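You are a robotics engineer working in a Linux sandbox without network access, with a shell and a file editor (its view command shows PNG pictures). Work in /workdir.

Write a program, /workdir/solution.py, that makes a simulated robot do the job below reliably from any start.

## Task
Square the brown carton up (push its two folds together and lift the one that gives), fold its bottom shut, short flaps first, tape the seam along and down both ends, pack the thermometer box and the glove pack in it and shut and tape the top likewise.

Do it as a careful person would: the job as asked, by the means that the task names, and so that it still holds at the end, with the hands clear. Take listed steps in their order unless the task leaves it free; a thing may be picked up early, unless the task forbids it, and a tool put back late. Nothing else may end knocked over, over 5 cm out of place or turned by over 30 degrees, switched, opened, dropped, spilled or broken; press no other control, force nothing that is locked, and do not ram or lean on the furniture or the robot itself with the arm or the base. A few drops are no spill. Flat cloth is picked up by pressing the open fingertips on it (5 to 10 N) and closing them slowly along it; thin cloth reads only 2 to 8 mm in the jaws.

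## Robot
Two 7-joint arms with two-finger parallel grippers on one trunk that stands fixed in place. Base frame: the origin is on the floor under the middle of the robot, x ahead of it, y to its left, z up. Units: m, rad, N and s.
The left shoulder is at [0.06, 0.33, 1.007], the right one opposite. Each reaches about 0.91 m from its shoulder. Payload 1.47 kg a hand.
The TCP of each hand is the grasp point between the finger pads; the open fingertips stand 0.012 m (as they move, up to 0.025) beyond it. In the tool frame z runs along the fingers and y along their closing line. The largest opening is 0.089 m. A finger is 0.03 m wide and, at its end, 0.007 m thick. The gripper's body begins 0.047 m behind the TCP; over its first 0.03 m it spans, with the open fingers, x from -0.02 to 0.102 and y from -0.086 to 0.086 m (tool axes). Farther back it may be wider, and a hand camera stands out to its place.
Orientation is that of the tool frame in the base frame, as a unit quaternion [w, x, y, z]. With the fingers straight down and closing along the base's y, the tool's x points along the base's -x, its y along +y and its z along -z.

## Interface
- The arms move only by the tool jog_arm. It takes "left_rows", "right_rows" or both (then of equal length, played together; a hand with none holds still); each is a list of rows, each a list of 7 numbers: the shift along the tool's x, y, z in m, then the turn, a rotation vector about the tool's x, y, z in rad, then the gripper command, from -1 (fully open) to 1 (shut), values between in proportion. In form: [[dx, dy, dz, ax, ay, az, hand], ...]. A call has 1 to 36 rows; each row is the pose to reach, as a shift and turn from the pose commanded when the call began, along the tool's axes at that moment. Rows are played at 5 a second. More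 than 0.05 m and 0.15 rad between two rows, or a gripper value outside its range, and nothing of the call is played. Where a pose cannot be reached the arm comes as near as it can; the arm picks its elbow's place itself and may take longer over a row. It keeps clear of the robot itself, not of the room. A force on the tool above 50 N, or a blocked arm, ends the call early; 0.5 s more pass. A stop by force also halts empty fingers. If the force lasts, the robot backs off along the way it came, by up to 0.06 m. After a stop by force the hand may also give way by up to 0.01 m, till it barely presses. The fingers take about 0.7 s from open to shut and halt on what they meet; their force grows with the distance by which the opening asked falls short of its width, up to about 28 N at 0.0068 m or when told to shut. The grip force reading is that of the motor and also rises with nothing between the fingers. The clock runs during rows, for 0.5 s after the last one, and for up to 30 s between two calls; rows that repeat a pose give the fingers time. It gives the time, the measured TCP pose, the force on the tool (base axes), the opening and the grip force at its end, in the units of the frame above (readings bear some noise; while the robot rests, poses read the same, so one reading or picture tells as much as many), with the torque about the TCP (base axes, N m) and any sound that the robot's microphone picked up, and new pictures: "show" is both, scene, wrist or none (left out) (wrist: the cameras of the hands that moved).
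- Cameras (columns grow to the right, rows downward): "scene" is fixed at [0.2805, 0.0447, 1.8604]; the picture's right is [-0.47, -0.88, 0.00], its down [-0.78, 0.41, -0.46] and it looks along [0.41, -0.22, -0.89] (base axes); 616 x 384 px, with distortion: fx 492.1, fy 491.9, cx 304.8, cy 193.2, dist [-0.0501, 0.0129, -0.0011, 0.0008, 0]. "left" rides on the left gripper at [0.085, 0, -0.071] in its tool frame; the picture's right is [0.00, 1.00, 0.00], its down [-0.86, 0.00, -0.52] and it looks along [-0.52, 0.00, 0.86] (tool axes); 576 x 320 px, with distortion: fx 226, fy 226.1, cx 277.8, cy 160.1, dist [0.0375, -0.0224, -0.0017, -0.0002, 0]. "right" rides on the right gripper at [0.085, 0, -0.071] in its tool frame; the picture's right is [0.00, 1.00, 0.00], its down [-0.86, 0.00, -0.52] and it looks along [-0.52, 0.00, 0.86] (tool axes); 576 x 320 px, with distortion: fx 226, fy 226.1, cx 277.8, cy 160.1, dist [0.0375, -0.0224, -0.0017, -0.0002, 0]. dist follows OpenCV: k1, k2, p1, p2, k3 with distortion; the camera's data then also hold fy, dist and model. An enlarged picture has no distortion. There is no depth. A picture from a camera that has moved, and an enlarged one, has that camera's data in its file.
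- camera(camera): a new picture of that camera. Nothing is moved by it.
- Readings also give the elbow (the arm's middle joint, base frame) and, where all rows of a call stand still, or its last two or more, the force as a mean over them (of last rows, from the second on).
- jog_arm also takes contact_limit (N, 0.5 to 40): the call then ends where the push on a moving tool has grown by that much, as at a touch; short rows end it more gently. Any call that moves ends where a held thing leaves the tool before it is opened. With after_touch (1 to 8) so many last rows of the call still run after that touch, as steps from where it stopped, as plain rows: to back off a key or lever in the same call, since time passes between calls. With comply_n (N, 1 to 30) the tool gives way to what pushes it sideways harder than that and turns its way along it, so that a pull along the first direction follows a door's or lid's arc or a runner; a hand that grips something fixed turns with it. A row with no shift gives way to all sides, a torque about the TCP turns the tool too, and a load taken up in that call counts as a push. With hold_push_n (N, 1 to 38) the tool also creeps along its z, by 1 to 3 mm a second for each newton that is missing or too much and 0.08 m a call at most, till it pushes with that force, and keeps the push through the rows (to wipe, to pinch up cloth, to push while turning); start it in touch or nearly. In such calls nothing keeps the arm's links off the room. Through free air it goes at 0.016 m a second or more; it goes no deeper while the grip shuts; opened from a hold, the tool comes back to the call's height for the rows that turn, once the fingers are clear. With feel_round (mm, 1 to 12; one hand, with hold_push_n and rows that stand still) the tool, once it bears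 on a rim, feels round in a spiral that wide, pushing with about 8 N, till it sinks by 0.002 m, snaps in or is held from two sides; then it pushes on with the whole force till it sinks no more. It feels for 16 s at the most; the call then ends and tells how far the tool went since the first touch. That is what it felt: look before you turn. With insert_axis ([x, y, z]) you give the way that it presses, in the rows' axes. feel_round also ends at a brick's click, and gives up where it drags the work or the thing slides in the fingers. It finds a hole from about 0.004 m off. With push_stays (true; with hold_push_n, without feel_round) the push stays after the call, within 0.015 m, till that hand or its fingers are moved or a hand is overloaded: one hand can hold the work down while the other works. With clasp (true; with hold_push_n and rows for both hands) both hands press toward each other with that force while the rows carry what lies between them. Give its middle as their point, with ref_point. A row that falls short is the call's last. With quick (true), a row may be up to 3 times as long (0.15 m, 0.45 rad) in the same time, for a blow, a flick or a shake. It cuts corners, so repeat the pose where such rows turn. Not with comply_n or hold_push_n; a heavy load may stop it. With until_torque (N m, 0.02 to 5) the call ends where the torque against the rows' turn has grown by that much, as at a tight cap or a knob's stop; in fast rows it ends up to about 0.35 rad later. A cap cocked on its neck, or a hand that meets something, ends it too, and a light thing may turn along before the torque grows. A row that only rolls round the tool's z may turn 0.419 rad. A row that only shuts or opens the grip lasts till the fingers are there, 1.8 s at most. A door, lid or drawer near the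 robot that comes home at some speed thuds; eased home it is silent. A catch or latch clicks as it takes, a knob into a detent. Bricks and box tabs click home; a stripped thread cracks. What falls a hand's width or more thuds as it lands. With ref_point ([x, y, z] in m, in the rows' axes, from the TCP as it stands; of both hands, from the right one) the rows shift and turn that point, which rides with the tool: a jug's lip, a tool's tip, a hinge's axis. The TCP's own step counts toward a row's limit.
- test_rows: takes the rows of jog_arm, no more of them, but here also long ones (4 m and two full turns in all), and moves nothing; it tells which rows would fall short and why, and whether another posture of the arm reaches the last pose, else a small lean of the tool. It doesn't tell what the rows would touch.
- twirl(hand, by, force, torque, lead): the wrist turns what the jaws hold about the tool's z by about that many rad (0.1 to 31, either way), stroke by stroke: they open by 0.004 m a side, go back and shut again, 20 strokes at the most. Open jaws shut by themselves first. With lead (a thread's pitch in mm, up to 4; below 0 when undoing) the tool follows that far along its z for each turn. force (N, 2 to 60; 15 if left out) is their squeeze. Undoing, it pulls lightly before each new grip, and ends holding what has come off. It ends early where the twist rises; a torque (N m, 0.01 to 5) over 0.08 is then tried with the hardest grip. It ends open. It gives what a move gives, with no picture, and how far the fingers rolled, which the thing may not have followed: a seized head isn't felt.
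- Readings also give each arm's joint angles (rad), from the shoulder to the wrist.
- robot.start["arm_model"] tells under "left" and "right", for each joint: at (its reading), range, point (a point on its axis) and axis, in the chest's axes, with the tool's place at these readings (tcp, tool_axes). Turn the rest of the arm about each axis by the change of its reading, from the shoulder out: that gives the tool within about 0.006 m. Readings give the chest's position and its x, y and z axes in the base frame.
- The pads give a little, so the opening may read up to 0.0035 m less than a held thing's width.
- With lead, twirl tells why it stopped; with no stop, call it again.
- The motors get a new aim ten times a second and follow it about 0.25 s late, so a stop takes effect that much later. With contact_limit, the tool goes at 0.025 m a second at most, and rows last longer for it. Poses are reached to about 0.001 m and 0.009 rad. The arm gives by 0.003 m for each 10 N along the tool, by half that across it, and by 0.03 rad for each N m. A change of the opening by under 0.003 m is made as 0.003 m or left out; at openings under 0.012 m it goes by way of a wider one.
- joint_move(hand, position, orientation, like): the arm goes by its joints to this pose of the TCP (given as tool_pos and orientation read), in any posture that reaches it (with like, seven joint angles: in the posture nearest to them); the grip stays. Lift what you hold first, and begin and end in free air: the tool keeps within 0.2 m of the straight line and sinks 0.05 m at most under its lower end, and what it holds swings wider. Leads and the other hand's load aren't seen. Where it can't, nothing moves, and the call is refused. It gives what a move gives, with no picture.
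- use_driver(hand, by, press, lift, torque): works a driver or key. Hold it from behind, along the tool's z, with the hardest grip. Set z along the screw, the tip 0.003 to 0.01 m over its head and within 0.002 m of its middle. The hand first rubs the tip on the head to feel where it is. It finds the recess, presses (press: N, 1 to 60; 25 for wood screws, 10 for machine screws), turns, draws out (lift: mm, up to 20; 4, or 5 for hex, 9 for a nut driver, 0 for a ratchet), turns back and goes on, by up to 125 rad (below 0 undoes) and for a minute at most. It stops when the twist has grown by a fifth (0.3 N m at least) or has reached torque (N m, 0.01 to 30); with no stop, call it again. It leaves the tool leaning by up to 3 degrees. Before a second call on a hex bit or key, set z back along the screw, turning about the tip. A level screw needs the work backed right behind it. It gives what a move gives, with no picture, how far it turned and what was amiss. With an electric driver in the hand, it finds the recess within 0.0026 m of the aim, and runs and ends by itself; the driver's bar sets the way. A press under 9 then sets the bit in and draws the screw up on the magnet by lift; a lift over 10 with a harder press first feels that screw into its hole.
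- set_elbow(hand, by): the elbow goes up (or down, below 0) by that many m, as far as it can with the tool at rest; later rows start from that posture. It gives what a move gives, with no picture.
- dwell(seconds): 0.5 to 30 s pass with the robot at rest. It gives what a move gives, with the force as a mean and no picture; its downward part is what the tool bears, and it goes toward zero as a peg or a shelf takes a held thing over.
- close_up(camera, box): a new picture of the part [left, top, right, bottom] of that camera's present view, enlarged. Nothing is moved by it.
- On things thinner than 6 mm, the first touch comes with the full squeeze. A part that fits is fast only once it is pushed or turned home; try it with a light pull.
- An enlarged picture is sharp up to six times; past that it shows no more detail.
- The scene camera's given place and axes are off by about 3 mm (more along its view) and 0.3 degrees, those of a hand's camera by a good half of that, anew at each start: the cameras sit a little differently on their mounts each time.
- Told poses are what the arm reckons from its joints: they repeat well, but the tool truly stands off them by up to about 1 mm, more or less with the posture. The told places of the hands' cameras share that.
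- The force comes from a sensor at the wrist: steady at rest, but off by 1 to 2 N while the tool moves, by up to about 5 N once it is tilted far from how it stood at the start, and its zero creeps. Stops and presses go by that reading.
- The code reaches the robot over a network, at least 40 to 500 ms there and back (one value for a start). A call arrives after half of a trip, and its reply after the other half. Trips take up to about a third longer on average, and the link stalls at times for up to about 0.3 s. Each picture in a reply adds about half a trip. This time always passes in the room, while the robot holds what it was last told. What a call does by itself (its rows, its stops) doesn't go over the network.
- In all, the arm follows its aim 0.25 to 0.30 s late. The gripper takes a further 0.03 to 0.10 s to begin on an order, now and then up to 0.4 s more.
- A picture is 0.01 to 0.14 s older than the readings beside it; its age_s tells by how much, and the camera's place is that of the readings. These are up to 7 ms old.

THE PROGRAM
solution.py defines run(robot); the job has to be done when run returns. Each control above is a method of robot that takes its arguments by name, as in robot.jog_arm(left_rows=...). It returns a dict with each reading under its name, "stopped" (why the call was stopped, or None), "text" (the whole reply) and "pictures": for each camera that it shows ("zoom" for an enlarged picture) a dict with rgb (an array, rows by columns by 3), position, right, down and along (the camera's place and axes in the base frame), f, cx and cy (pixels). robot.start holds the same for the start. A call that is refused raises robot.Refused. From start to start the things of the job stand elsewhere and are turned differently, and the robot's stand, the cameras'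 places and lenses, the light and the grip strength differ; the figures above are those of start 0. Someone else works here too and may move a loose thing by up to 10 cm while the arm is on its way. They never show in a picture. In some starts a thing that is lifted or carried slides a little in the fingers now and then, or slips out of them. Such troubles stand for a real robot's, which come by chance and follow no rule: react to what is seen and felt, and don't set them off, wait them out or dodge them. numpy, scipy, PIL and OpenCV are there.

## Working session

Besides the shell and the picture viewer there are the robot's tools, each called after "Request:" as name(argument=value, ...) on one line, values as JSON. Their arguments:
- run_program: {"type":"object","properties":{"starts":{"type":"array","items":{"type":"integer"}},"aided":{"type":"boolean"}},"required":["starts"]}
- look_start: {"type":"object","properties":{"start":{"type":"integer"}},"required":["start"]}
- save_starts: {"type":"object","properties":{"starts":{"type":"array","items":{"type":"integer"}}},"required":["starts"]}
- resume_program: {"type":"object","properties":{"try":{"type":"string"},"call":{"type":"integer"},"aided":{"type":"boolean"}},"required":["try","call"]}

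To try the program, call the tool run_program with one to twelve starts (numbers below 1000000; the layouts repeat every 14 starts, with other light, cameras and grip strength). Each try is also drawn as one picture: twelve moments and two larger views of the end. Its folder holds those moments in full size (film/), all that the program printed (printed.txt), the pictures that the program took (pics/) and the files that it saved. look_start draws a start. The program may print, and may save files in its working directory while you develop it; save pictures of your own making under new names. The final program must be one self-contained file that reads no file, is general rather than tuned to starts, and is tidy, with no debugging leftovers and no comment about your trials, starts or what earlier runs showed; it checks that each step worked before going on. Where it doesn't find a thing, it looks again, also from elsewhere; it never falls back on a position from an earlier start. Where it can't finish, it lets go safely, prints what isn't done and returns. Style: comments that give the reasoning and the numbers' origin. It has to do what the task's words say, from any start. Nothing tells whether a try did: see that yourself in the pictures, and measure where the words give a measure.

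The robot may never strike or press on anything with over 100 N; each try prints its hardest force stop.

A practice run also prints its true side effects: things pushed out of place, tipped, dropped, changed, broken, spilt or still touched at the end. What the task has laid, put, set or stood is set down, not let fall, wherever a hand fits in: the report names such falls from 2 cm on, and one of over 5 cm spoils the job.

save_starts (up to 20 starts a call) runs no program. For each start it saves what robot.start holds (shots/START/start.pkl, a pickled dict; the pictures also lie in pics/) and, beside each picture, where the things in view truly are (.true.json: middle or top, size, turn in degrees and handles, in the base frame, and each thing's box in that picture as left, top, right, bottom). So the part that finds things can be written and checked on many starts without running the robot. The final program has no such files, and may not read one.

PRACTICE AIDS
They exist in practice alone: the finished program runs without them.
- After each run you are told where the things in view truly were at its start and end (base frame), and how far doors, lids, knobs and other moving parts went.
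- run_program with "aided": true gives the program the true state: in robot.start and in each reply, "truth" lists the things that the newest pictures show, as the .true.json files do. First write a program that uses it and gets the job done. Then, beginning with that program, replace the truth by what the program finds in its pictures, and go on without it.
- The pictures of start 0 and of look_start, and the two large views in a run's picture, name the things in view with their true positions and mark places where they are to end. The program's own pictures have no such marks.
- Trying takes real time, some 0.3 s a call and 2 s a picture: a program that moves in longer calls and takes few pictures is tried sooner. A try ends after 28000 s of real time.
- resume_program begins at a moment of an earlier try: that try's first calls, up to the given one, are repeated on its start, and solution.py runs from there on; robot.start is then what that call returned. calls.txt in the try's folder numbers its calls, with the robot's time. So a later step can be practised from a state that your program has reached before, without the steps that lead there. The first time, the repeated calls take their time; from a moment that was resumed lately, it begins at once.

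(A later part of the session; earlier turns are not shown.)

View /workdir/tmp/a.png

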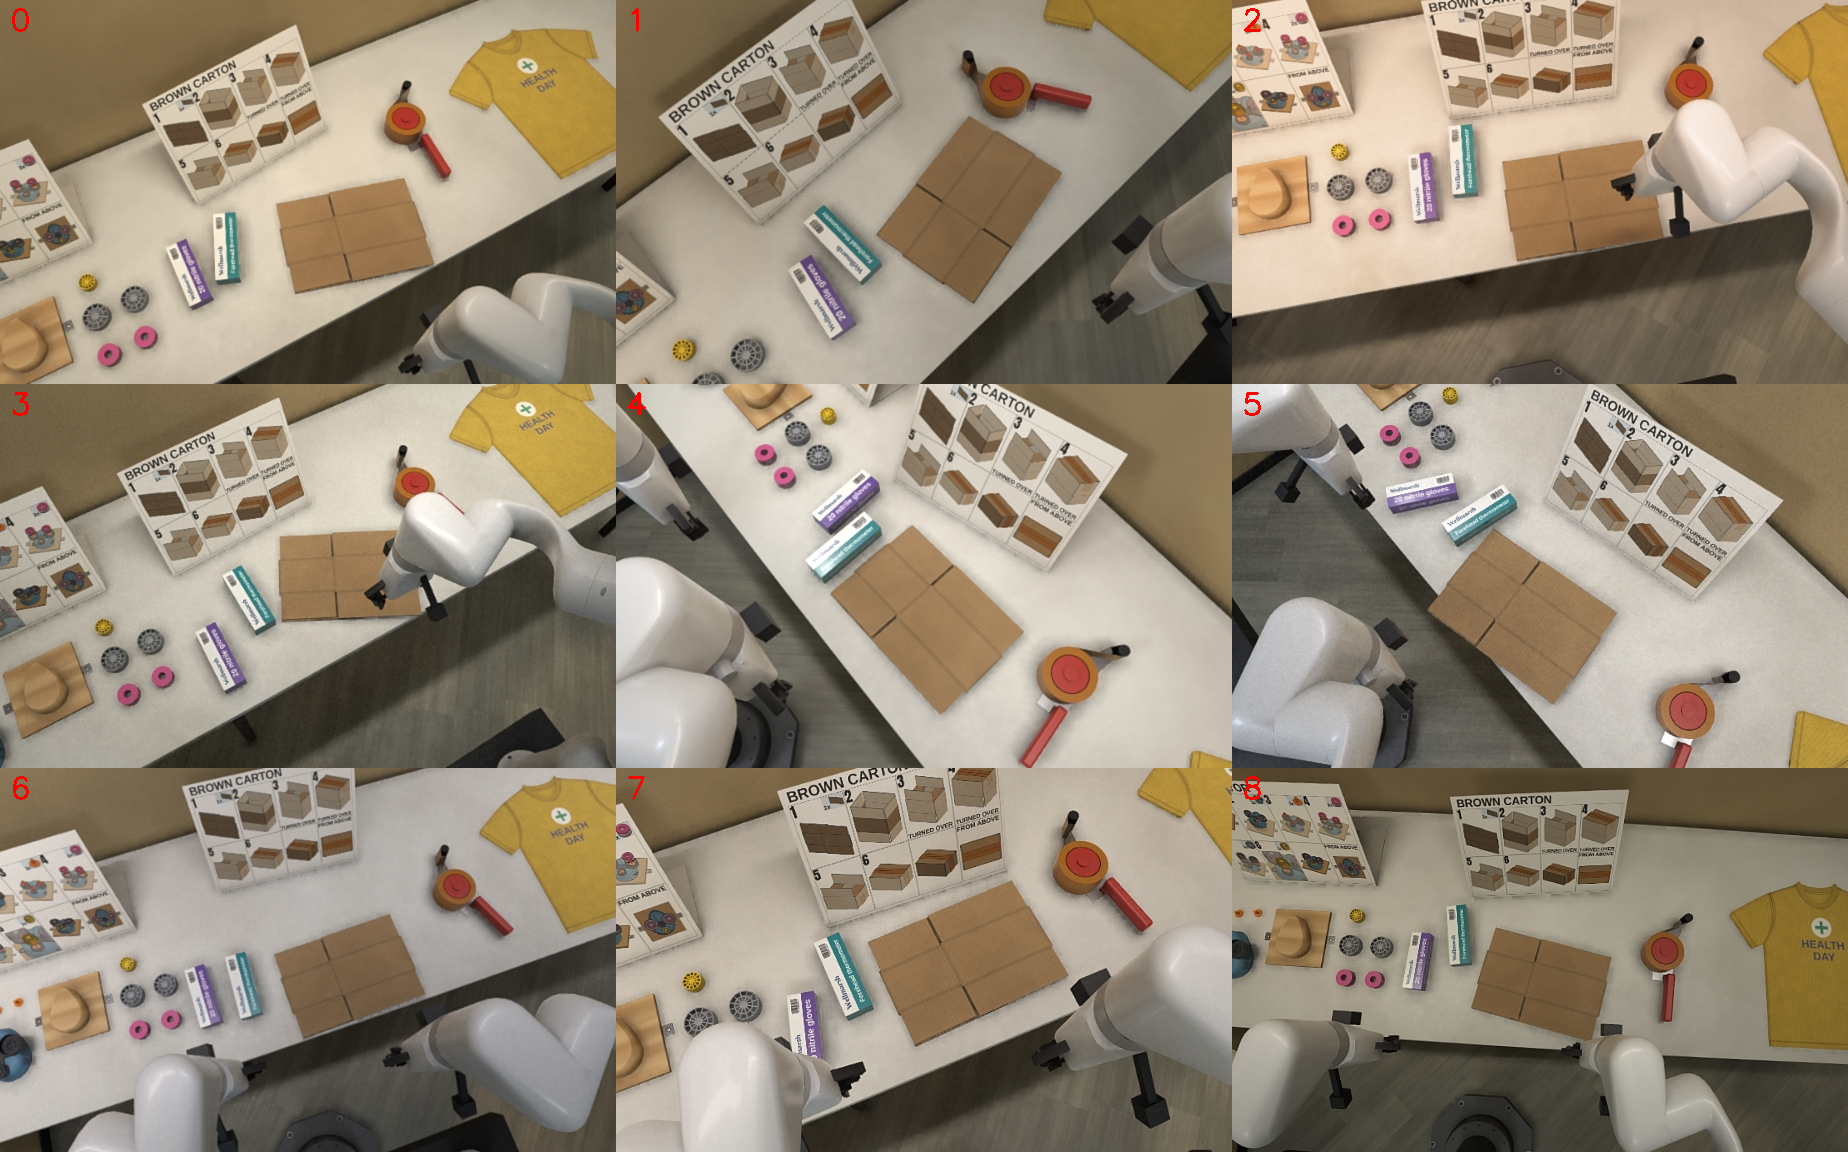

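View /workdir/tmp/b.png

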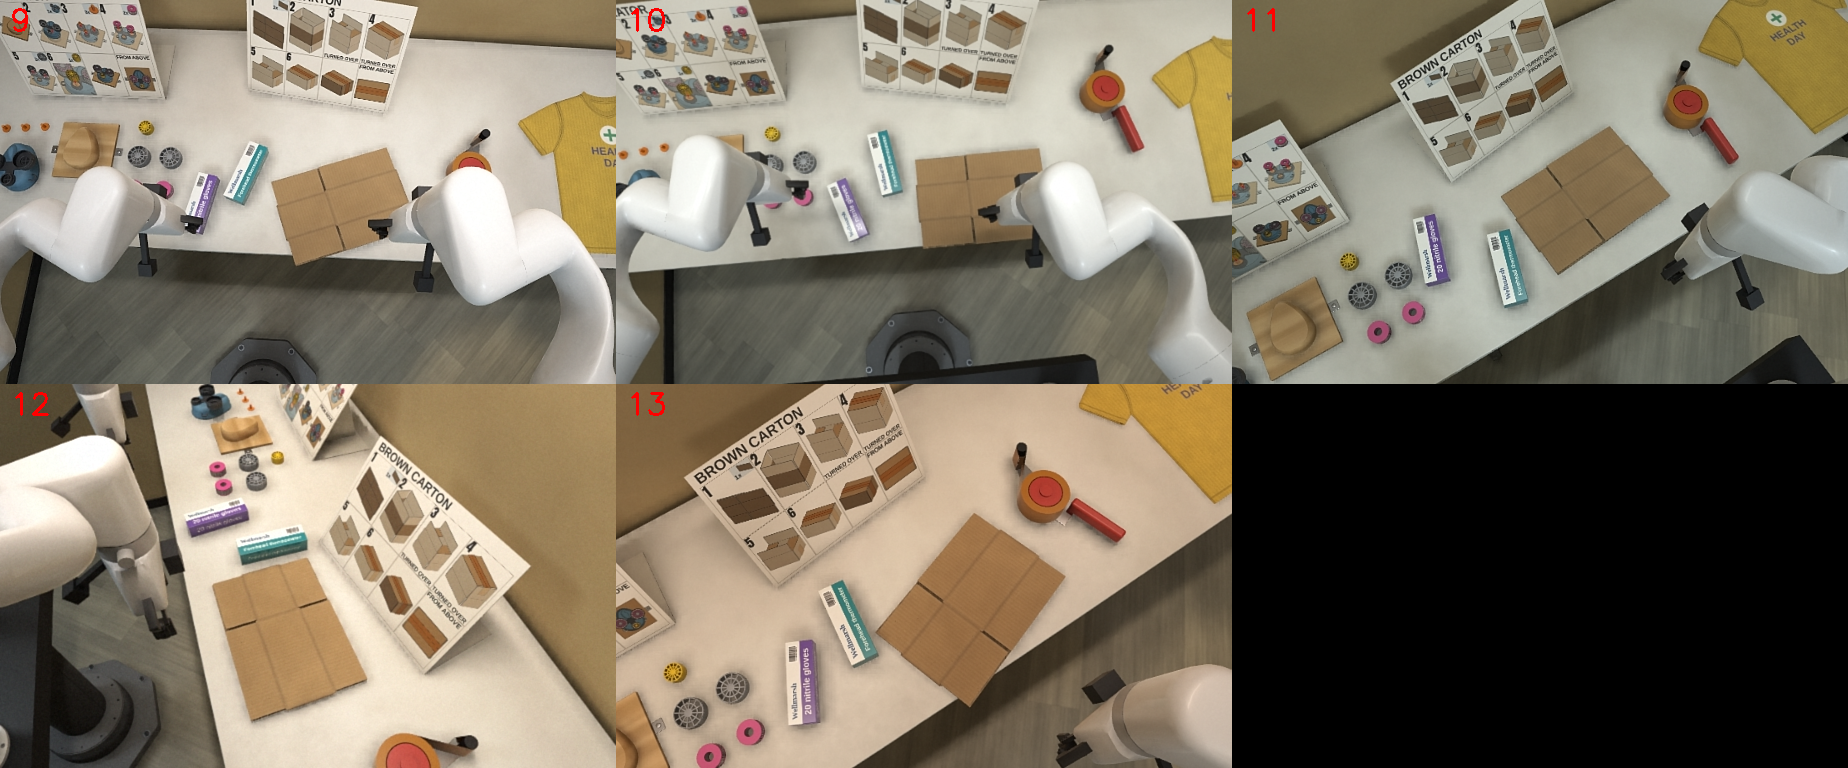

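```bash
cd /workdir; python3 -c "
import json,pickle,numpy as np
for i in range(14):
    T={}
    for c in ['scene','right','left']:
        for t in json.load(open(f'shots/{i}/pics/000_{c}.true.json'))['things']: T[t['name']]=t
    s=pickle.load(open(f'shots/{i}/start.pkl','rb'))
    print('---',i, 'L',s['left_tool_pos'],s['left_orientation'],'R',s['right_tool_pos'],s['right_orientation'],'chest',s['chest position'], s['chest axes'][0],'cam',s['pictures']['scene']['position'],s['pictures']['scene']['f'])
    for n,t in T.items():
        if 'flap' in n: continue
        print('  ',n,{k:v for k,v in t.items() if k not in('name','box','moves','shut_open','tilt')})
"; python3 -c "import mujoco; print(mujoco.__version__)"
```

```text
--- 0 L [0.4962, 0.6059, 1.0074] [0.0, 0.0, 1.0, 0.0] R [0.3135, -0.2345, 0.9638] [0.0, 0.0, 1.0, 0.0] chest [0.0, 0.0002, 1.007] [1.0, -0.0004, 0.0] cam [0.2805 0.0447 1.8604] 492.1
   thermometer box {'centre': [0.76, 0.0, 0.74], 'size': [0.17, 0.056, 0.04], 'yaw': -21.0, 'foot_top_z': [0.72, 0.76]}
   brown carton inside {'top': [0.632, -0.214, 0.793], 'size': [0.198, 0.128], 'yaw': -106.0}
   glove pack {'centre': [0.741, 0.105, 0.739], 'size': [0.16, 0.054, 0.038], 'yaw': 0.0, 'foot_top_z': [0.72, 0.758]}
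   pleated filter {'centre': [0.65, 0.335, 0.731], 'size': [0.048, 0.048, 0.022], 'yaw': 180.0, 'foot_top_z': [0.72, 0.742]}
   brown carton back wall {'centre': [0.637, -0.361, 0.731], 'axis': [-0.96, 0.27, 0.0], 'pivot': [0.609, -0.462, 0.729], 'now': 178.0}
   brown carton left wall {'centre': [0.684, -0.192, 0.728], 'axis': [-0.96, 0.27, 0.0], 'pivot': [0.666, -0.26, 0.729], 'now': 2.0}
--- 1 L [0.445, 0.1279, 1.0198] [0.0, 0.0, 1.0, 0.0] R [0.3919, -0.2468, 1.0619] [0.001, 0.001, 1.0, 0.0] chest [0.0001, 0.0001, 1.007] [1.0, -0.0004, 0.0] cam [0.4754 0.0404 1.6911] 492.1
   brown carton {'centre': [0.667, -0.218, 0.722], 'size': [0.21, 0.101, 0.004], 'yaw': -78.0, 'foot_top_z': [0.72, 0.723]}
   thermometer box {'centre': [0.79, -0.027, 0.74], 'size': [0.17, 0.056, 0.04], 'yaw': 3.0, 'foot_top_z': [0.72, 0.76]}
   brown carton inside {'top': [0.623, -0.227, 0.793], 'size': [0.198, 0.128], 'yaw': -78.0}
   glove pack {'centre': [0.735, 0.07, 0.739], 'size': [0.16, 0.054, 0.038], 'yaw': -7.0, 'foot_top_z': [0.72, 0.758]}
   pleated filter {'centre': [0.65, 0.335, 0.731], 'size': [0.048, 0.048, 0.022], 'yaw': 180.0, 'foot_top_z': [0.72, 0.742]}
   filter cover {'centre': [0.745, 0.243, 0.732], 'size': [0.059, 0.059, 0.024], 'yaw': 180.0, 'foot_top_z': [0.72, 0.743]}
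   brown carton left wall {'centre': [0.66, -0.183, 0.728], 'axis': [-0.98, -0.2, 0.0], 'pivot': [0.674, -0.252, 0.729], 'now': 2.0}
--- 2 L [0.4748, 0.638, 1.0082] [0.0, 0.001, 1.0, 0.0] R [0.5441, -0.3086, 1.0171] [0.0, 0.0, 1.0, 0.0] chest [-0.0, -0.0, 1.007] [1.0, 0.0, 0.0] cam [ 0.349  -0.0611  1.847 ] 492.1
   thermometer box {'centre': [0.753, 0.037, 0.74], 'size': [0.17, 0.056, 0.04], 'yaw': -5.0, 'foot_top_z': [0.72, 0.76]}
   brown carton inside {'top': [0.571, -0.15, 0.793], 'size': [0.198, 0.128], 'yaw': -92.0}
   glove pack {'centre': [0.705, 0.139, 0.739], 'size': [0.16, 0.054, 0.038], 'yaw': -2.0, 'foot_top_z': [0.72, 0.758]}
   brown carton back wall {'centre': [0.612, -0.291, 0.731], 'axis': [-1.0, 0.03, 0.0], 'pivot': [0.609, -0.396, 0.729], 'now': 178.0}
   brown carton left wall {'centre': [0.617, -0.116, 0.728], 'axis': [-1.0, 0.03, 0.0], 'pivot': [0.615, -0.186, 0.729], 'now': 2.0}
   pleated filter {'centre': [0.65, 0.335, 0.731], 'size': [0.048, 0.048, 0.022], 'yaw': -180.0, 'foot_top_z': [0.72, 0.742]}
--- 3 L [0.3941, 0.5518, 1.0612] [0.0, 0.001, 1.0, -0.001] R [0.4936, -0.2526, 0.9769] [0.0, 0.0, 1.0, 0.0] chest [-0.0001, -0.0001, 1.0069] [1.0, -0.0004, 0.0] cam [0.2362 0.1056 1.8556] 492.1
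   brown carton {'centre': [0.701, -0.203, 0.722], 'size': [0.21, 0.101, 0.004], 'yaw': -117.0, 'foot_top_z': [0.72, 0.723]}
   thermometer box {'centre': [0.724, -0.011, 0.74], 'size': [0.17, 0.056, 0.04], 'yaw': 2.0, 'foot_top_z': [0.72, 0.76]}
   brown carton inside {'top': [0.661, -0.183, 0.793], 'size': [0.198, 0.128], 'yaw': -117.0}
   glove pack {'centre': [0.624, 0.112, 0.739], 'size': [0.16, 0.054, 0.038], 'yaw': 0.0, 'foot_top_z': [0.72, 0.758]}
   brown carton back wall {'centre': [0.638, -0.328, 0.731], 'axis': [-0.89, 0.45, 0.0], 'pivot': [0.59, -0.421, 0.729], 'now': 178.0}
   brown carton left wall {'centre': [0.717, -0.172, 0.728], 'axis': [-0.89, 0.45, 0.0], 'pivot': [0.685, -0.234, 0.729], 'now': 2.0}
--- 4 L [0.447, 0.1183, 0.9945] [0.0, 0.001, 1.0, 0.0] R [0.4205, -0.1938, 1.0602] [0.0, 0.002, 1.0, -0.001] chest [-0.0, -0.0001, 1.0069] [1.0, -0.0004, 0.0] cam [ 0.5232 -0.3946  1.6345] 441.0
   brown carton {'centre': [0.687, -0.147, 0.722], 'size': [0.21, 0.101, 0.004], 'yaw': -87.0, 'foot_top_z': [0.72, 0.723]}
   thermometer box {'centre': [0.649, 0.009, 0.74], 'size': [0.17, 0.056, 0.04], 'yaw': 4.0, 'foot_top_z': [0.72, 0.76]}
   brown carton inside {'top': [0.642, -0.149, 0.793], 'size': [0.198, 0.128], 'yaw': -87.0}
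   glove pack {'centre': [0.721, 0.098, 0.739], 'size': [0.16, 0.054, 0.038], 'yaw': 6.0, 'foot_top_z': [0.72, 0.758]}
   pleated filter {'centre': [0.65, 0.335, 0.731], 'size': [0.048, 0.048, 0.022], 'yaw': 180.0, 'foot_top_z': [0.72, 0.742]}
   filter cover {'centre': [0.745, 0.335, 0.732], 'size': [0.059, 0.059, 0.024], 'yaw': 180.0, 'foot_top_z': [0.72, 0.743]}
   brown carton left wall {'centre': [0.685, -0.112, 0.728], 'axis': [-1.0, -0.05, 0.0], 'pivot': [0.689, -0.182, 0.729], 'now': 2.0}
   brown carton back wall {'centre': [0.694, -0.286, 0.731], 'axis': [-1.0, -0.05, 0.0], 'pivot': [0.699, -0.391, 0.729], 'now': 178.0}
--- 5 L [0.5479, 0.1297, 0.9575] [0.0, 0.0, 1.0, 0.0] R [0.4155, -0.2047, 1.0206] [0.001, 0.001, 1.0, 0.0] chest [0.0001, -0.0, 1.0072] [1.0, -0.0004, 0.0] cam [ 0.5383 -0.405   1.7226] 460.6
   brown carton {'centre': [0.641, -0.154, 0.722], 'size': [0.21, 0.101, 0.004], 'yaw': -77.0, 'foot_top_z': [0.72, 0.723]}
   thermometer box {'centre': [0.73, 0.013, 0.74], 'size': [0.17, 0.056, 0.04], 'yaw': -6.0, 'foot_top_z': [0.72, 0.76]}
   brown carton inside {'top': [0.598, -0.164, 0.793], 'size': [0.198, 0.128], 'yaw': -77.0}
   glove pack {'centre': [0.664, 0.148, 0.739], 'size': [0.16, 0.054, 0.038], 'yaw': -27.0, 'foot_top_z': [0.72, 0.758]}
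   pleated filter {'centre': [0.7, 0.335, 0.731], 'size': [0.048, 0.048, 0.022], 'yaw': 180.0, 'foot_top_z': [0.72, 0.742]}
   brown carton left wall {'centre': [0.633, -0.119, 0.728], 'axis': [-0.97, -0.22, 0.0], 'pivot': [0.649, -0.188, 0.729], 'now': 2.0}
   filter cover {'centre': [0.795, 0.335, 0.732], 'size': [0.059, 0.059, 0.024], 'yaw': 180.0, 'foot_top_z': [0.72, 0.743]}
   brown carton back wall {'centre': [0.673, -0.29, 0.731], 'axis': [-0.97, -0.22, 0.0], 'pivot': [0.696, -0.392, 0.729], 'now': 178.0}
--- 6 L [0.452, 0.1011, 1.0209] [0.002, 0.002, 1.0, 0.0] R [0.3938, -0.2432, 1.0503] [0.001, 0.0, 1.0, -0.001] chest [-0.0, -0.0001, 1.0071] [1.0, -0.0004, 0.0] cam [ 0.4264 -0.0433  1.7015] 372.1
   brown carton {'centre': [0.618, -0.161, 0.722], 'size': [0.21, 0.101, 0.004], 'yaw': -89.0, 'foot_top_z': [0.72, 0.723]}
   thermometer box {'centre': [0.674, 0.044, 0.74], 'size': [0.17, 0.056, 0.04], 'yaw': -2.0, 'foot_top_z': [0.72, 0.76]}
   brown carton inside {'top': [0.574, -0.162, 0.793], 'size': [0.198, 0.128], 'yaw': -89.0}
   glove pack {'centre': [0.681, 0.152, 0.739], 'size': [0.16, 0.054, 0.038], 'yaw': 1.0, 'foot_top_z': [0.72, 0.758]}
   pleated filter {'centre': [0.65, 0.335, 0.731], 'size': [0.048, 0.048, 0.022], 'yaw': 180.0, 'foot_top_z': [0.72, 0.742]}
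   brown carton back wall {'centre': [0.621, -0.301, 0.731], 'axis': [-1.0, -0.02, 0.0], 'pivot': [0.623, -0.406, 0.729], 'now': 178.0}
   brown carton left wall {'centre': [0.617, -0.126, 0.728], 'axis': [-1.0, -0.02, 0.0], 'pivot': [0.619, -0.196, 0.729], 'now': 2.0}
   filter cover {'centre': [0.745, 0.243, 0.732], 'size': [0.059, 0.059, 0.024], 'yaw': 180.0, 'foot_top_z': [0.72, 0.743]}
--- 7 L [0.4803, 0.13, 1.0236] [0.0, 0.001, 1.0, 0.0] R [0.4091, -0.2162, 1.0611] [0.0, 0.001, 1.0, -0.001] chest [0.0001, -0.0001, 1.0069] [1.0, -0.0004, 0.0] cam [0.3839 0.0117 1.6489] 478.8
   brown carton {'centre': [0.67, -0.139, 0.722], 'size': [0.21, 0.101, 0.004], 'yaw': -87.0, 'foot_top_z': [0.72, 0.723]}
   thermometer box {'centre': [0.728, 0.04, 0.74], 'size': [0.17, 0.056, 0.04], 'yaw': 4.0, 'foot_top_z': [0.72, 0.76]}
   brown carton inside {'top': [0.626, -0.141, 0.793], 'size': [0.198, 0.128], 'yaw': -87.0}
   glove pack {'centre': [0.642, 0.145, 0.739], 'size': [0.16, 0.054, 0.038], 'yaw': -11.0, 'foot_top_z': [0.72, 0.758]}
   pleated filter {'centre': [0.65, 0.335, 0.731], 'size': [0.048, 0.048, 0.022], 'yaw': 180.0, 'foot_top_z': [0.72, 0.742]}
   filter cover {'centre': [0.745, 0.335, 0.732], 'size': [0.059, 0.059, 0.024], 'yaw': 180.0, 'foot_top_z': [0.72, 0.743]}
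   brown carton left wall {'centre': [0.669, -0.104, 0.728], 'axis': [-1.0, -0.04, 0.0], 'pivot': [0.672, -0.174, 0.729], 'now': 2.0}
   brown carton back wall {'centre': [0.677, -0.279, 0.731], 'axis': [-1.0, -0.04, 0.0], 'pivot': [0.681, -0.384, 0.729], 'now': 178.0}
--- 8 L [0.4975, 0.108, 1.0133] [0.0, 0.0, 1.0, 0.0] R [0.5046, -0.3514, 0.9613] [0.0, 0.001, 1.0, -0.001] chest [-0.0001, 0.0, 1.0069] [1.0, -0.0004, 0.0] cam [ 0.5427 -0.2109  1.7139] 352.4
   brown carton {'centre': [0.686, -0.155, 0.722], 'size': [0.21, 0.101, 0.004], 'yaw': -102.0, 'foot_top_z': [0.72, 0.723]}
   thermometer box {'centre': [0.79, 0.02, 0.74], 'size': [0.17, 0.056, 0.04], 'yaw': 9.0, 'foot_top_z': [0.72, 0.76]}
   brown carton inside {'top': [0.642, -0.146, 0.793], 'size': [0.198, 0.128], 'yaw': -102.0}
   glove pack {'centre': [0.709, 0.128, 0.739], 'size': [0.16, 0.054, 0.038], 'yaw': -3.0, 'foot_top_z': [0.72, 0.758]}
   brown carton back wall {'centre': [0.657, -0.292, 0.731], 'axis': [-0.98, 0.21, 0.0], 'pivot': [0.635, -0.395, 0.729], 'now': 178.0}
   pleated filter {'centre': [0.65, 0.335, 0.731], 'size': [0.048, 0.048, 0.022], 'yaw': 180.0, 'foot_top_z': [0.72, 0.742]}
   brown carton left wall {'centre': [0.693, -0.121, 0.728], 'axis': [-0.98, 0.21, 0.0], 'pivot': [0.678, -0.189, 0.729], 'now': 2.0}
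   red tape gun {'centre': [0.736, -0.562, 0.749], 'size': [0.307, 0.125, 0.058], 'yaw': -5.0, 'foot_top_z': [0.72, 0.778], 'handles': [[0.641, -0.571, 0.749]]}
   filter cover {'centre': [0.745, 0.243, 0.732], 'size': [0.059, 0.059, 0.024], 'yaw': 180.0, 'foot_top_z': [0.72, 0.743]}
--- 9 L [0.5713, 0.13, 0.9589] [0.001, 0.001, 1.0, 0.0] R [0.568, -0.3401, 1.0298] [-0.001, 0.001, 1.0, 0.002] chest [-0.0001, -0.0001, 1.0071] [1.0, 0.0, 0.0] cam [ 0.4643 -0.148   1.6957] 359.9
   brown carton {'centre': [0.66, -0.183, 0.722], 'size': [0.21, 0.101, 0.004], 'yaw': -70.0, 'foot_top_z': [0.72, 0.723]}
   thermometer box {'centre': [0.758, 0.021, 0.74], 'size': [0.17, 0.056, 0.04], 'yaw': -20.0, 'foot_top_z': [0.72, 0.76]}
   brown carton inside {'top': [0.618, -0.198, 0.793], 'size': [0.198, 0.128], 'yaw': -70.0}
   glove pack {'centre': [0.666, 0.14, 0.739], 'size': [0.16, 0.054, 0.038], 'yaw': -11.0, 'foot_top_z': [0.72, 0.758]}
   pleated filter {'centre': [0.7, 0.335, 0.731], 'size': [0.048, 0.048, 0.022], 'yaw': -180.0, 'foot_top_z': [0.72, 0.742]}
   brown carton back wall {'centre': [0.708, -0.315, 0.731], 'axis': [-0.94, -0.34, 0.0], 'pivot': [0.743, -0.414, 0.729], 'now': 178.0}
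   filter cover {'centre': [0.795, 0.335, 0.732], 'size': [0.059, 0.059, 0.024], 'yaw': -180.0, 'foot_top_z': [0.72, 0.743]}
   brown carton left wall {'centre': [0.649, -0.15, 0.728], 'axis': [-0.94, -0.34, 0.0], 'pivot': [0.672, -0.216, 0.729], 'now': 2.0}
--- 10 L [0.6163, 0.2322, 0.9715] [0.001, -0.001, 1.0, 0.0] R [0.533, -0.2463, 0.9722] [0.001, -0.001, 1.0, -0.001] chest [-0.0, 0.0001, 1.0069] [1.0, -0.0004, 0.0] cam [ 0.4638 -0.0469  1.7133] 370.8
   brown carton {'centre': [0.604, -0.16, 0.722], 'size': [0.21, 0.101, 0.004], 'yaw': -90.0, 'foot_top_z': [0.72, 0.723]}
   thermometer box {'centre': [0.718, 0.023, 0.74], 'size': [0.17, 0.056, 0.04], 'yaw': 9.0, 'foot_top_z': [0.72, 0.76]}
   brown carton inside {'top': [0.56, -0.16, 0.793], 'size': [0.198, 0.128], 'yaw': -90.0}
   glove pack {'centre': [0.602, 0.13, 0.739], 'size': [0.16, 0.054, 0.038], 'yaw': 18.0, 'foot_top_z': [0.72, 0.758]}
   pleated filter {'centre': [0.65, 0.335, 0.731], 'size': [0.048, 0.048, 0.022], 'yaw': 180.0, 'foot_top_z': [0.72, 0.742]}
   brown carton back wall {'centre': [0.604, -0.3, 0.731], 'axis': [-1.0, 0.0, 0.0], 'pivot': [0.603, -0.405, 0.729], 'now': 178.0}
   filter cover {'centre': [0.745, 0.335, 0.732], 'size': [0.059, 0.059, 0.024], 'yaw': 180.0, 'foot_top_z': [0.72, 0.743]}
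   brown carton left wall {'centre': [0.604, -0.125, 0.728], 'axis': [-1.0, 0.0, 0.0], 'pivot': [0.604, -0.195, 0.729], 'now': 2.0}
--- 11 L [0.4798, 0.631, 0.9729] [0.001, 0.0, 1.0, 0.001] R [0.4023, -0.2304, 1.0622] [0.002, 0.002, 1.0, 0.001] chest [0.0001, 0.0001, 1.007] [1.0, -0.0004, 0.0] cam [0.3491 0.1118 1.8588] 492.1
   thermometer box {'centre': [0.63, 0.018, 0.74], 'size': [0.17, 0.056, 0.04], 'yaw': -16.0, 'foot_top_z': [0.72, 0.76]}
   brown carton inside {'top': [0.644, -0.174, 0.793], 'size': [0.198, 0.128], 'yaw': -86.0}
   glove pack {'centre': [0.759, 0.149, 0.739], 'size': [0.16, 0.054, 0.038], 'yaw': -15.0, 'foot_top_z': [0.72, 0.758]}
   pleated filter {'centre': [0.65, 0.335, 0.731], 'size': [0.048, 0.048, 0.022], 'yaw': 180.0, 'foot_top_z': [0.72, 0.742]}
   brown carton left wall {'centre': [0.685, -0.135, 0.728], 'axis': [-1.0, -0.07, 0.0], 'pivot': [0.691, -0.205, 0.729], 'now': 2.0}
--- 12 L [0.4464, 0.1223, 0.9865] [0.0, 0.0, 1.0, 0.0] R [0.4744, -0.2919, 0.983] [0.001, 0.0, 1.0, 0.0] chest [-0.0002, -0.0, 1.0072] [1.0, -0.0004, 0.0] cam [ 0.5737 -0.6929  1.511 ] 411.3
   brown carton {'centre': [0.673, -0.177, 0.722], 'size': [0.21, 0.101, 0.004], 'yaw': -89.0, 'foot_top_z': [0.72, 0.723]}
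   thermometer box {'centre': [0.717, -0.015, 0.74], 'size': [0.17, 0.056, 0.04], 'yaw': -2.0, 'foot_top_z': [0.72, 0.76]}
   brown carton inside {'top': [0.628, -0.178, 0.793], 'size': [0.198, 0.128], 'yaw': -89.0}
   glove pack {'centre': [0.607, 0.127, 0.739], 'size': [0.16, 0.054, 0.038], 'yaw': 5.0, 'foot_top_z': [0.72, 0.758]}
   brown carton back wall {'centre': [0.675, -0.317, 0.731], 'axis': [-1.0, -0.02, 0.0], 'pivot': [0.677, -0.422, 0.729], 'now': 178.0}
   brown carton right wall {'centre': [0.676, -0.352, 0.724], 'axis': [-1.0, -0.02, 0.0], 'pivot': [0.675, -0.282, 0.723], 'now': 2.0}
   pleated filter {'centre': [0.65, 0.335, 0.731], 'size': [0.048, 0.048, 0.022], 'yaw': 180.0, 'foot_top_z': [0.72, 0.742]}
   brown carton left wall {'centre': [0.672, -0.142, 0.728], 'axis': [-1.0, -0.02, 0.0], 'pivot': [0.673, -0.212, 0.729], 'now': 2.0}
--- 13 L [0.4518, 0.1012, 1.0414] [0.0, 0.0, 1.0, 0.0] R [0.4047, -0.2244, 1.0437] [0.001, 0.001, 1.0, 0.0] chest [0.0001, -0.0001, 1.007] [1.0, -0.0004, 0.0] cam [ 0.5097 -0.0167  1.6974] 477.9
   brown carton {'centre': [0.661, -0.192, 0.722], 'size': [0.21, 0.101, 0.004], 'yaw': -71.0, 'foot_top_z': [0.72, 0.723]}
   thermometer box {'centre': [0.783, -0.018, 0.74], 'size': [0.17, 0.056, 0.04], 'yaw': -6.0, 'foot_top_z': [0.72, 0.76]}
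   brown carton inside {'top': [0.619, -0.207, 0.793], 'size': [0.198, 0.128], 'yaw': -71.0}
   glove pack {'centre': [0.729, 0.118, 0.739], 'size': [0.16, 0.054, 0.038], 'yaw': -26.0, 'foot_top_z': [0.72, 0.758]}
   brown carton left wall {'centre': [0.649, -0.159, 0.728], 'axis': [-0.94, -0.33, 0.0], 'pivot': [0.672, -0.225, 0.729], 'now': 2.0}
   pleated filter {'centre': [0.7, 0.25, 0.731], 'size': [0.048, 0.048, 0.022], 'yaw': 180.0, 'foot_top_z': [0.72, 0.742]}
   brown carton back wall {'centre': [0.707, -0.324, 0.731], 'axis': [-0.94, -0.33, 0.0], 'pivot': [0.741, -0.423, 0.729], 'now': 178.0}
3.10.0
```

```bash
cd /workdir; cat > solution.py <<'E'
import numpy as np
def run(robot):
    print(robot.start.get('truth'))
    for box in ([130,15,340,205],[140,80,240,205],[230,20,335,180],[360,70,470,190],[265,170,445,300],[155,200,255,320]):
        r=robot.close_up(camera='scene',box=box)
        print(r['text'], {k:(v.shape if k=='rgb' else v) for k,v in r['pictures']['zoom'].items()})
E
```

```text
(no output)
```

Request:
run_program(starts=[0], aided=true)

```text
start 0: the program ran to its end; ended at 3 s after 6 calls; force stops 0; side effects: none; picture: runs/002_start0/film.png
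truly, at the start (base frame, m): thermometer box middle [0.76, 0.0, 0.74], turned -21.0 degrees; brown carton inside top [0.632, -0.214, 0.793], turned -106.0 degrees; glove pack middle [0.741, 0.105, 0.739], turned 0.0 degrees; brown carton back bottom flap middle [0.554, -0.338, 0.731], turned to 0.0 degrees (shut 90.0, open 0.0); brown carton right bottom flap middle [0.548, -0.373, 0.724], turned to -0.0 degrees (shut 90.0, open 0.0); brown carton front bottom flap middle [0.592, -0.203, 0.722], turned to 0.0 degrees (shut 90.0, open 0.0); brown carton left bottom flap middle [0.605, -0.17, 0.728], turned to 0.0 degrees (shut 90.0, open 0.0); pleated filter middle [0.65, 0.335, 0.731], turned 180.0 degrees; brown carton back wall middle [0.637, -0.361, 0.731], turned to 178.0 degrees (shut 90.0, open 0.0); brown carton left wall middle [0.684, -0.192, 0.728], turned to 2.0 degrees (shut 90.0, open 0.0)
truly, at the end (base frame, m): brown carton middle [0.675, -0.226, 0.722], turned -106.0 degrees; thermometer box middle [0.76, 0.0, 0.74], turned -21.0 degrees; brown carton inside top [0.632, -0.214, 0.793], turned -106.0 degrees; glove pack middle [0.741, 0.105, 0.739], turned 0.0 degrees; brown carton back bottom flap middle [0.554, -0.338, 0.731], turned to 0.0 degrees (shut 90.0, open 0.0); brown carton right bottom flap middle [0.548, -0.373, 0.724], turned to -0.0 degrees (shut 90.0, open 0.0); brown carton front bottom flap middle [0.592, -0.203, 0.722], turned to 0.0 degrees (shut 90.0, open 0.0); brown carton left bottom flap middle [0.605, -0.17, 0.728], turned to 0.0 degrees (shut 90.0, open 0.0); pleated filter middle [0.65, 0.335, 0.731], turned 180.0 degrees; brown carton back wall middle [0.637, -0.361, 0.731], turned to 178.0 degrees (shut 90.0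, open 0.0); brown carton left wall middle [0.684, -0.192, 0.728], turned to 2.0 degrees (shut 90.0, open 0.0)
truly, parts that move: brown carton back bottom flap turns from 90 (shut) to 0 (open) degrees: 0 at the start, 0 to 0 on the way, 0 at the end; brown carton right bottom flap turns from 90 (shut) to 0 (open) degrees: -0 at the start, -0 to -0 on the way, -0 at the end; brown carton front bottom flap turns from 90 (shut) to 0 (open) degrees: 0 at the start, 0 to 0 on the way, 0 at the end; brown carton left bottom flap turns from 90 (shut) to 0 (open) degrees: 0 at the start, 0 to 0 on the way, 0 at the end; brown carton back wall turns from 90 (shut) to 0 (open) degrees: 178 at the start, 178 to 178 on the way, 178 at the end; brown carton left wall turns from 90 (shut) to 0 (open) degrees: 2 at the start, 2 to 2 on the way, 2 at the end
0.728], 'handles': [[0.573, -0.184, 0.729]], 'moves': 'turns', 'axis': [-0.27, -0.96, 0.03], 'pivot': [0.639, -0.18, 0.728], 'now': 0.0, 'shut_open': [90.0, 0.0]}, {'name': 'pleated filter', 'centre': [0.65, 0.335, 0.731], 'size': [0.048, 0.048, 0.022], 'yaw': 180.0, 'tilt': 0, 'foot_top_z': [0.72, 0.742]}, {'name': 'brown carton back wall', 'centre': [0.637, -0.361, 0.731], 'moves': 'turns', 'axis': [-0.96, 0.27, 0.0], 'pivot': [0.609, -0.462, 0.729], 'now': 178.0, 'shut_open': [90.0, 0.0]}, {'name': 'brown carton left wall', 'centre': [0.684, -0.192, 0.728], 'moves': 'turns', 'axis': [-0.96, 0.27, 0.0], 'pivot': [0.666, -0.26, 0.729], 'now': 2.0, 'shut_open': [90.0, 0.0]}]
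2.00 times; it has an f, cx and cy of its own {'position': array([0.2805, 0.0447, 1.8604]), 'right': array([-0.4671, -0.8842,  0.    ]), 'down': array([-0.7835,  0.4139, -0.4636]), 'along': array([ 0.4099, -0.2165, -0.8861]), 'f': 985.5, 'cx': 449.8, 'cy': 361.0, 'age_s': 0.041, 'rgb': (385, 616, 3)}
3.05 times; it has an f, cx and cy of its own {'position': array([0.2805, 0.0447, 1.8604]), 'right': array([-0.4671, -0.8842,  0.    ]), 'down': array([-0.7835,  0.4139, -0.4636]), 'along': array([ 0.4099, -0.2165, -0.8861]), 'f': 1503.1, 'cx': 660.7, 'cy': 348.4, 'age_s': 0.043, 'rgb': (385, 616, 3)}
2.39 times; it has an f, cx and cy of its own {'position': array([0.2805, 0.0447, 1.8604]), 'right': array([-0.4671, -0.8842,  0.    ]), 'down': array([-0.7835,  0.4139, -0.4636]), 'along': array([ 0.4099, -0.2165, -0.8861]), 'f': 1175.7, 'cx': 361.7, 'cy': 416.4, 'age_s': 0.036, 'rgb': (385, 616, 3)}
3.19 times; it has an f, cx and cy of its own {'position': array([0.2805, 0.0447, 1.8604]), 'right': array([-0.4671, -0.8842,  0.    ]), 'down': array([-0.7835,  0.4139, -0.4636]), 'along': array([ 0.4099, -0.2165, -0.8861]), 'f': 1567.5, 'cx': -45.0, 'cy': 395.0, 'age_s': 0.051, 'rgb': (385, 616, 3)}
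2.94 times; it has an f, cx and cy of its own {'position': array([0.2805, 0.0447, 1.8604]), 'right': array([-0.4671, -0.8842,  0.    ]), 'down': array([-0.7835,  0.4139, -0.4636]), 'along': array([ 0.4099, -0.2165, -0.8861]), 'f': 1448.3, 'cx': 159.2, 'cy': 68.3, 'age_s': 0.034, 'rgb': (385, 616, 3)}
3.18 times; it has an f, cx and cy of its own {'position': array([0.2805, 0.0447, 1.8604]), 'right': array([-0.4671, -0.8842,  0.    ]), 'down': array([-0.7835,  0.4139, -0.4636]), 'along': array([ 0.4099, -0.2165, -0.8861]), 'f': 1563.2, 'cx': 627.2, 'cy': -21.8, 'age_s': 0.026, 'rgb': (385, 616, 3)}
```

```bash
cd /workdir; ls -R runs | head -60; cat runs/002_start0/calls.txt; python3 -c "
import cv2, numpy as np,glob
f=sorted(glob.glob('runs/002_start0/pics/*zoom*.png'));print(f)
ims=[cv2.imread(x) for x in f]
cv2.imwrite('tmp/a.png',np.vstack([np.hstack(ims[0:3]),np.hstack(ims[3:6])]))
"
```

```text
runs:
002_start0

runs/002_start0:
calls.txt
film
film.png
pics
printed.txt
solution.py

runs/002_start0/film:
00_0s.png
01_0s.png
02_0s.png
03_0s.png
04_0s.png
05_0s.png
06_3s.png
07_3s.png
08_3s.png
09_3s.png
10_3s.png
11_3s.png

runs/002_start0/pics:
000_left.json
000_left.png
000_right.json
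000_right.png
000_scene.json
000_scene.png
001_zoom.json
001_zoom.png
002_zoom.json
002_zoom.png
003_zoom.json
003_zoom.png
004_zoom.json
004_zoom.png
005_zoom.json
005_zoom.png
006_zoom.json
006_zoom.png
1 0.2 s close_up
2 0.7 s close_up
3 1.1 s close_up
4 1.6 s close_up
5 2.0 s close_up
6 2.5 s close_up
['runs/002_start0/pics/001_zoom.png', 'runs/002_start0/pics/002_zoom.png', 'runs/002_start0/pics/003_zoom.png', 'runs/002_start0/pics/004_zoom.png', 'runs/002_start0/pics/005_zoom.png', 'runs/002_start0/pics/006_zoom.png']
```

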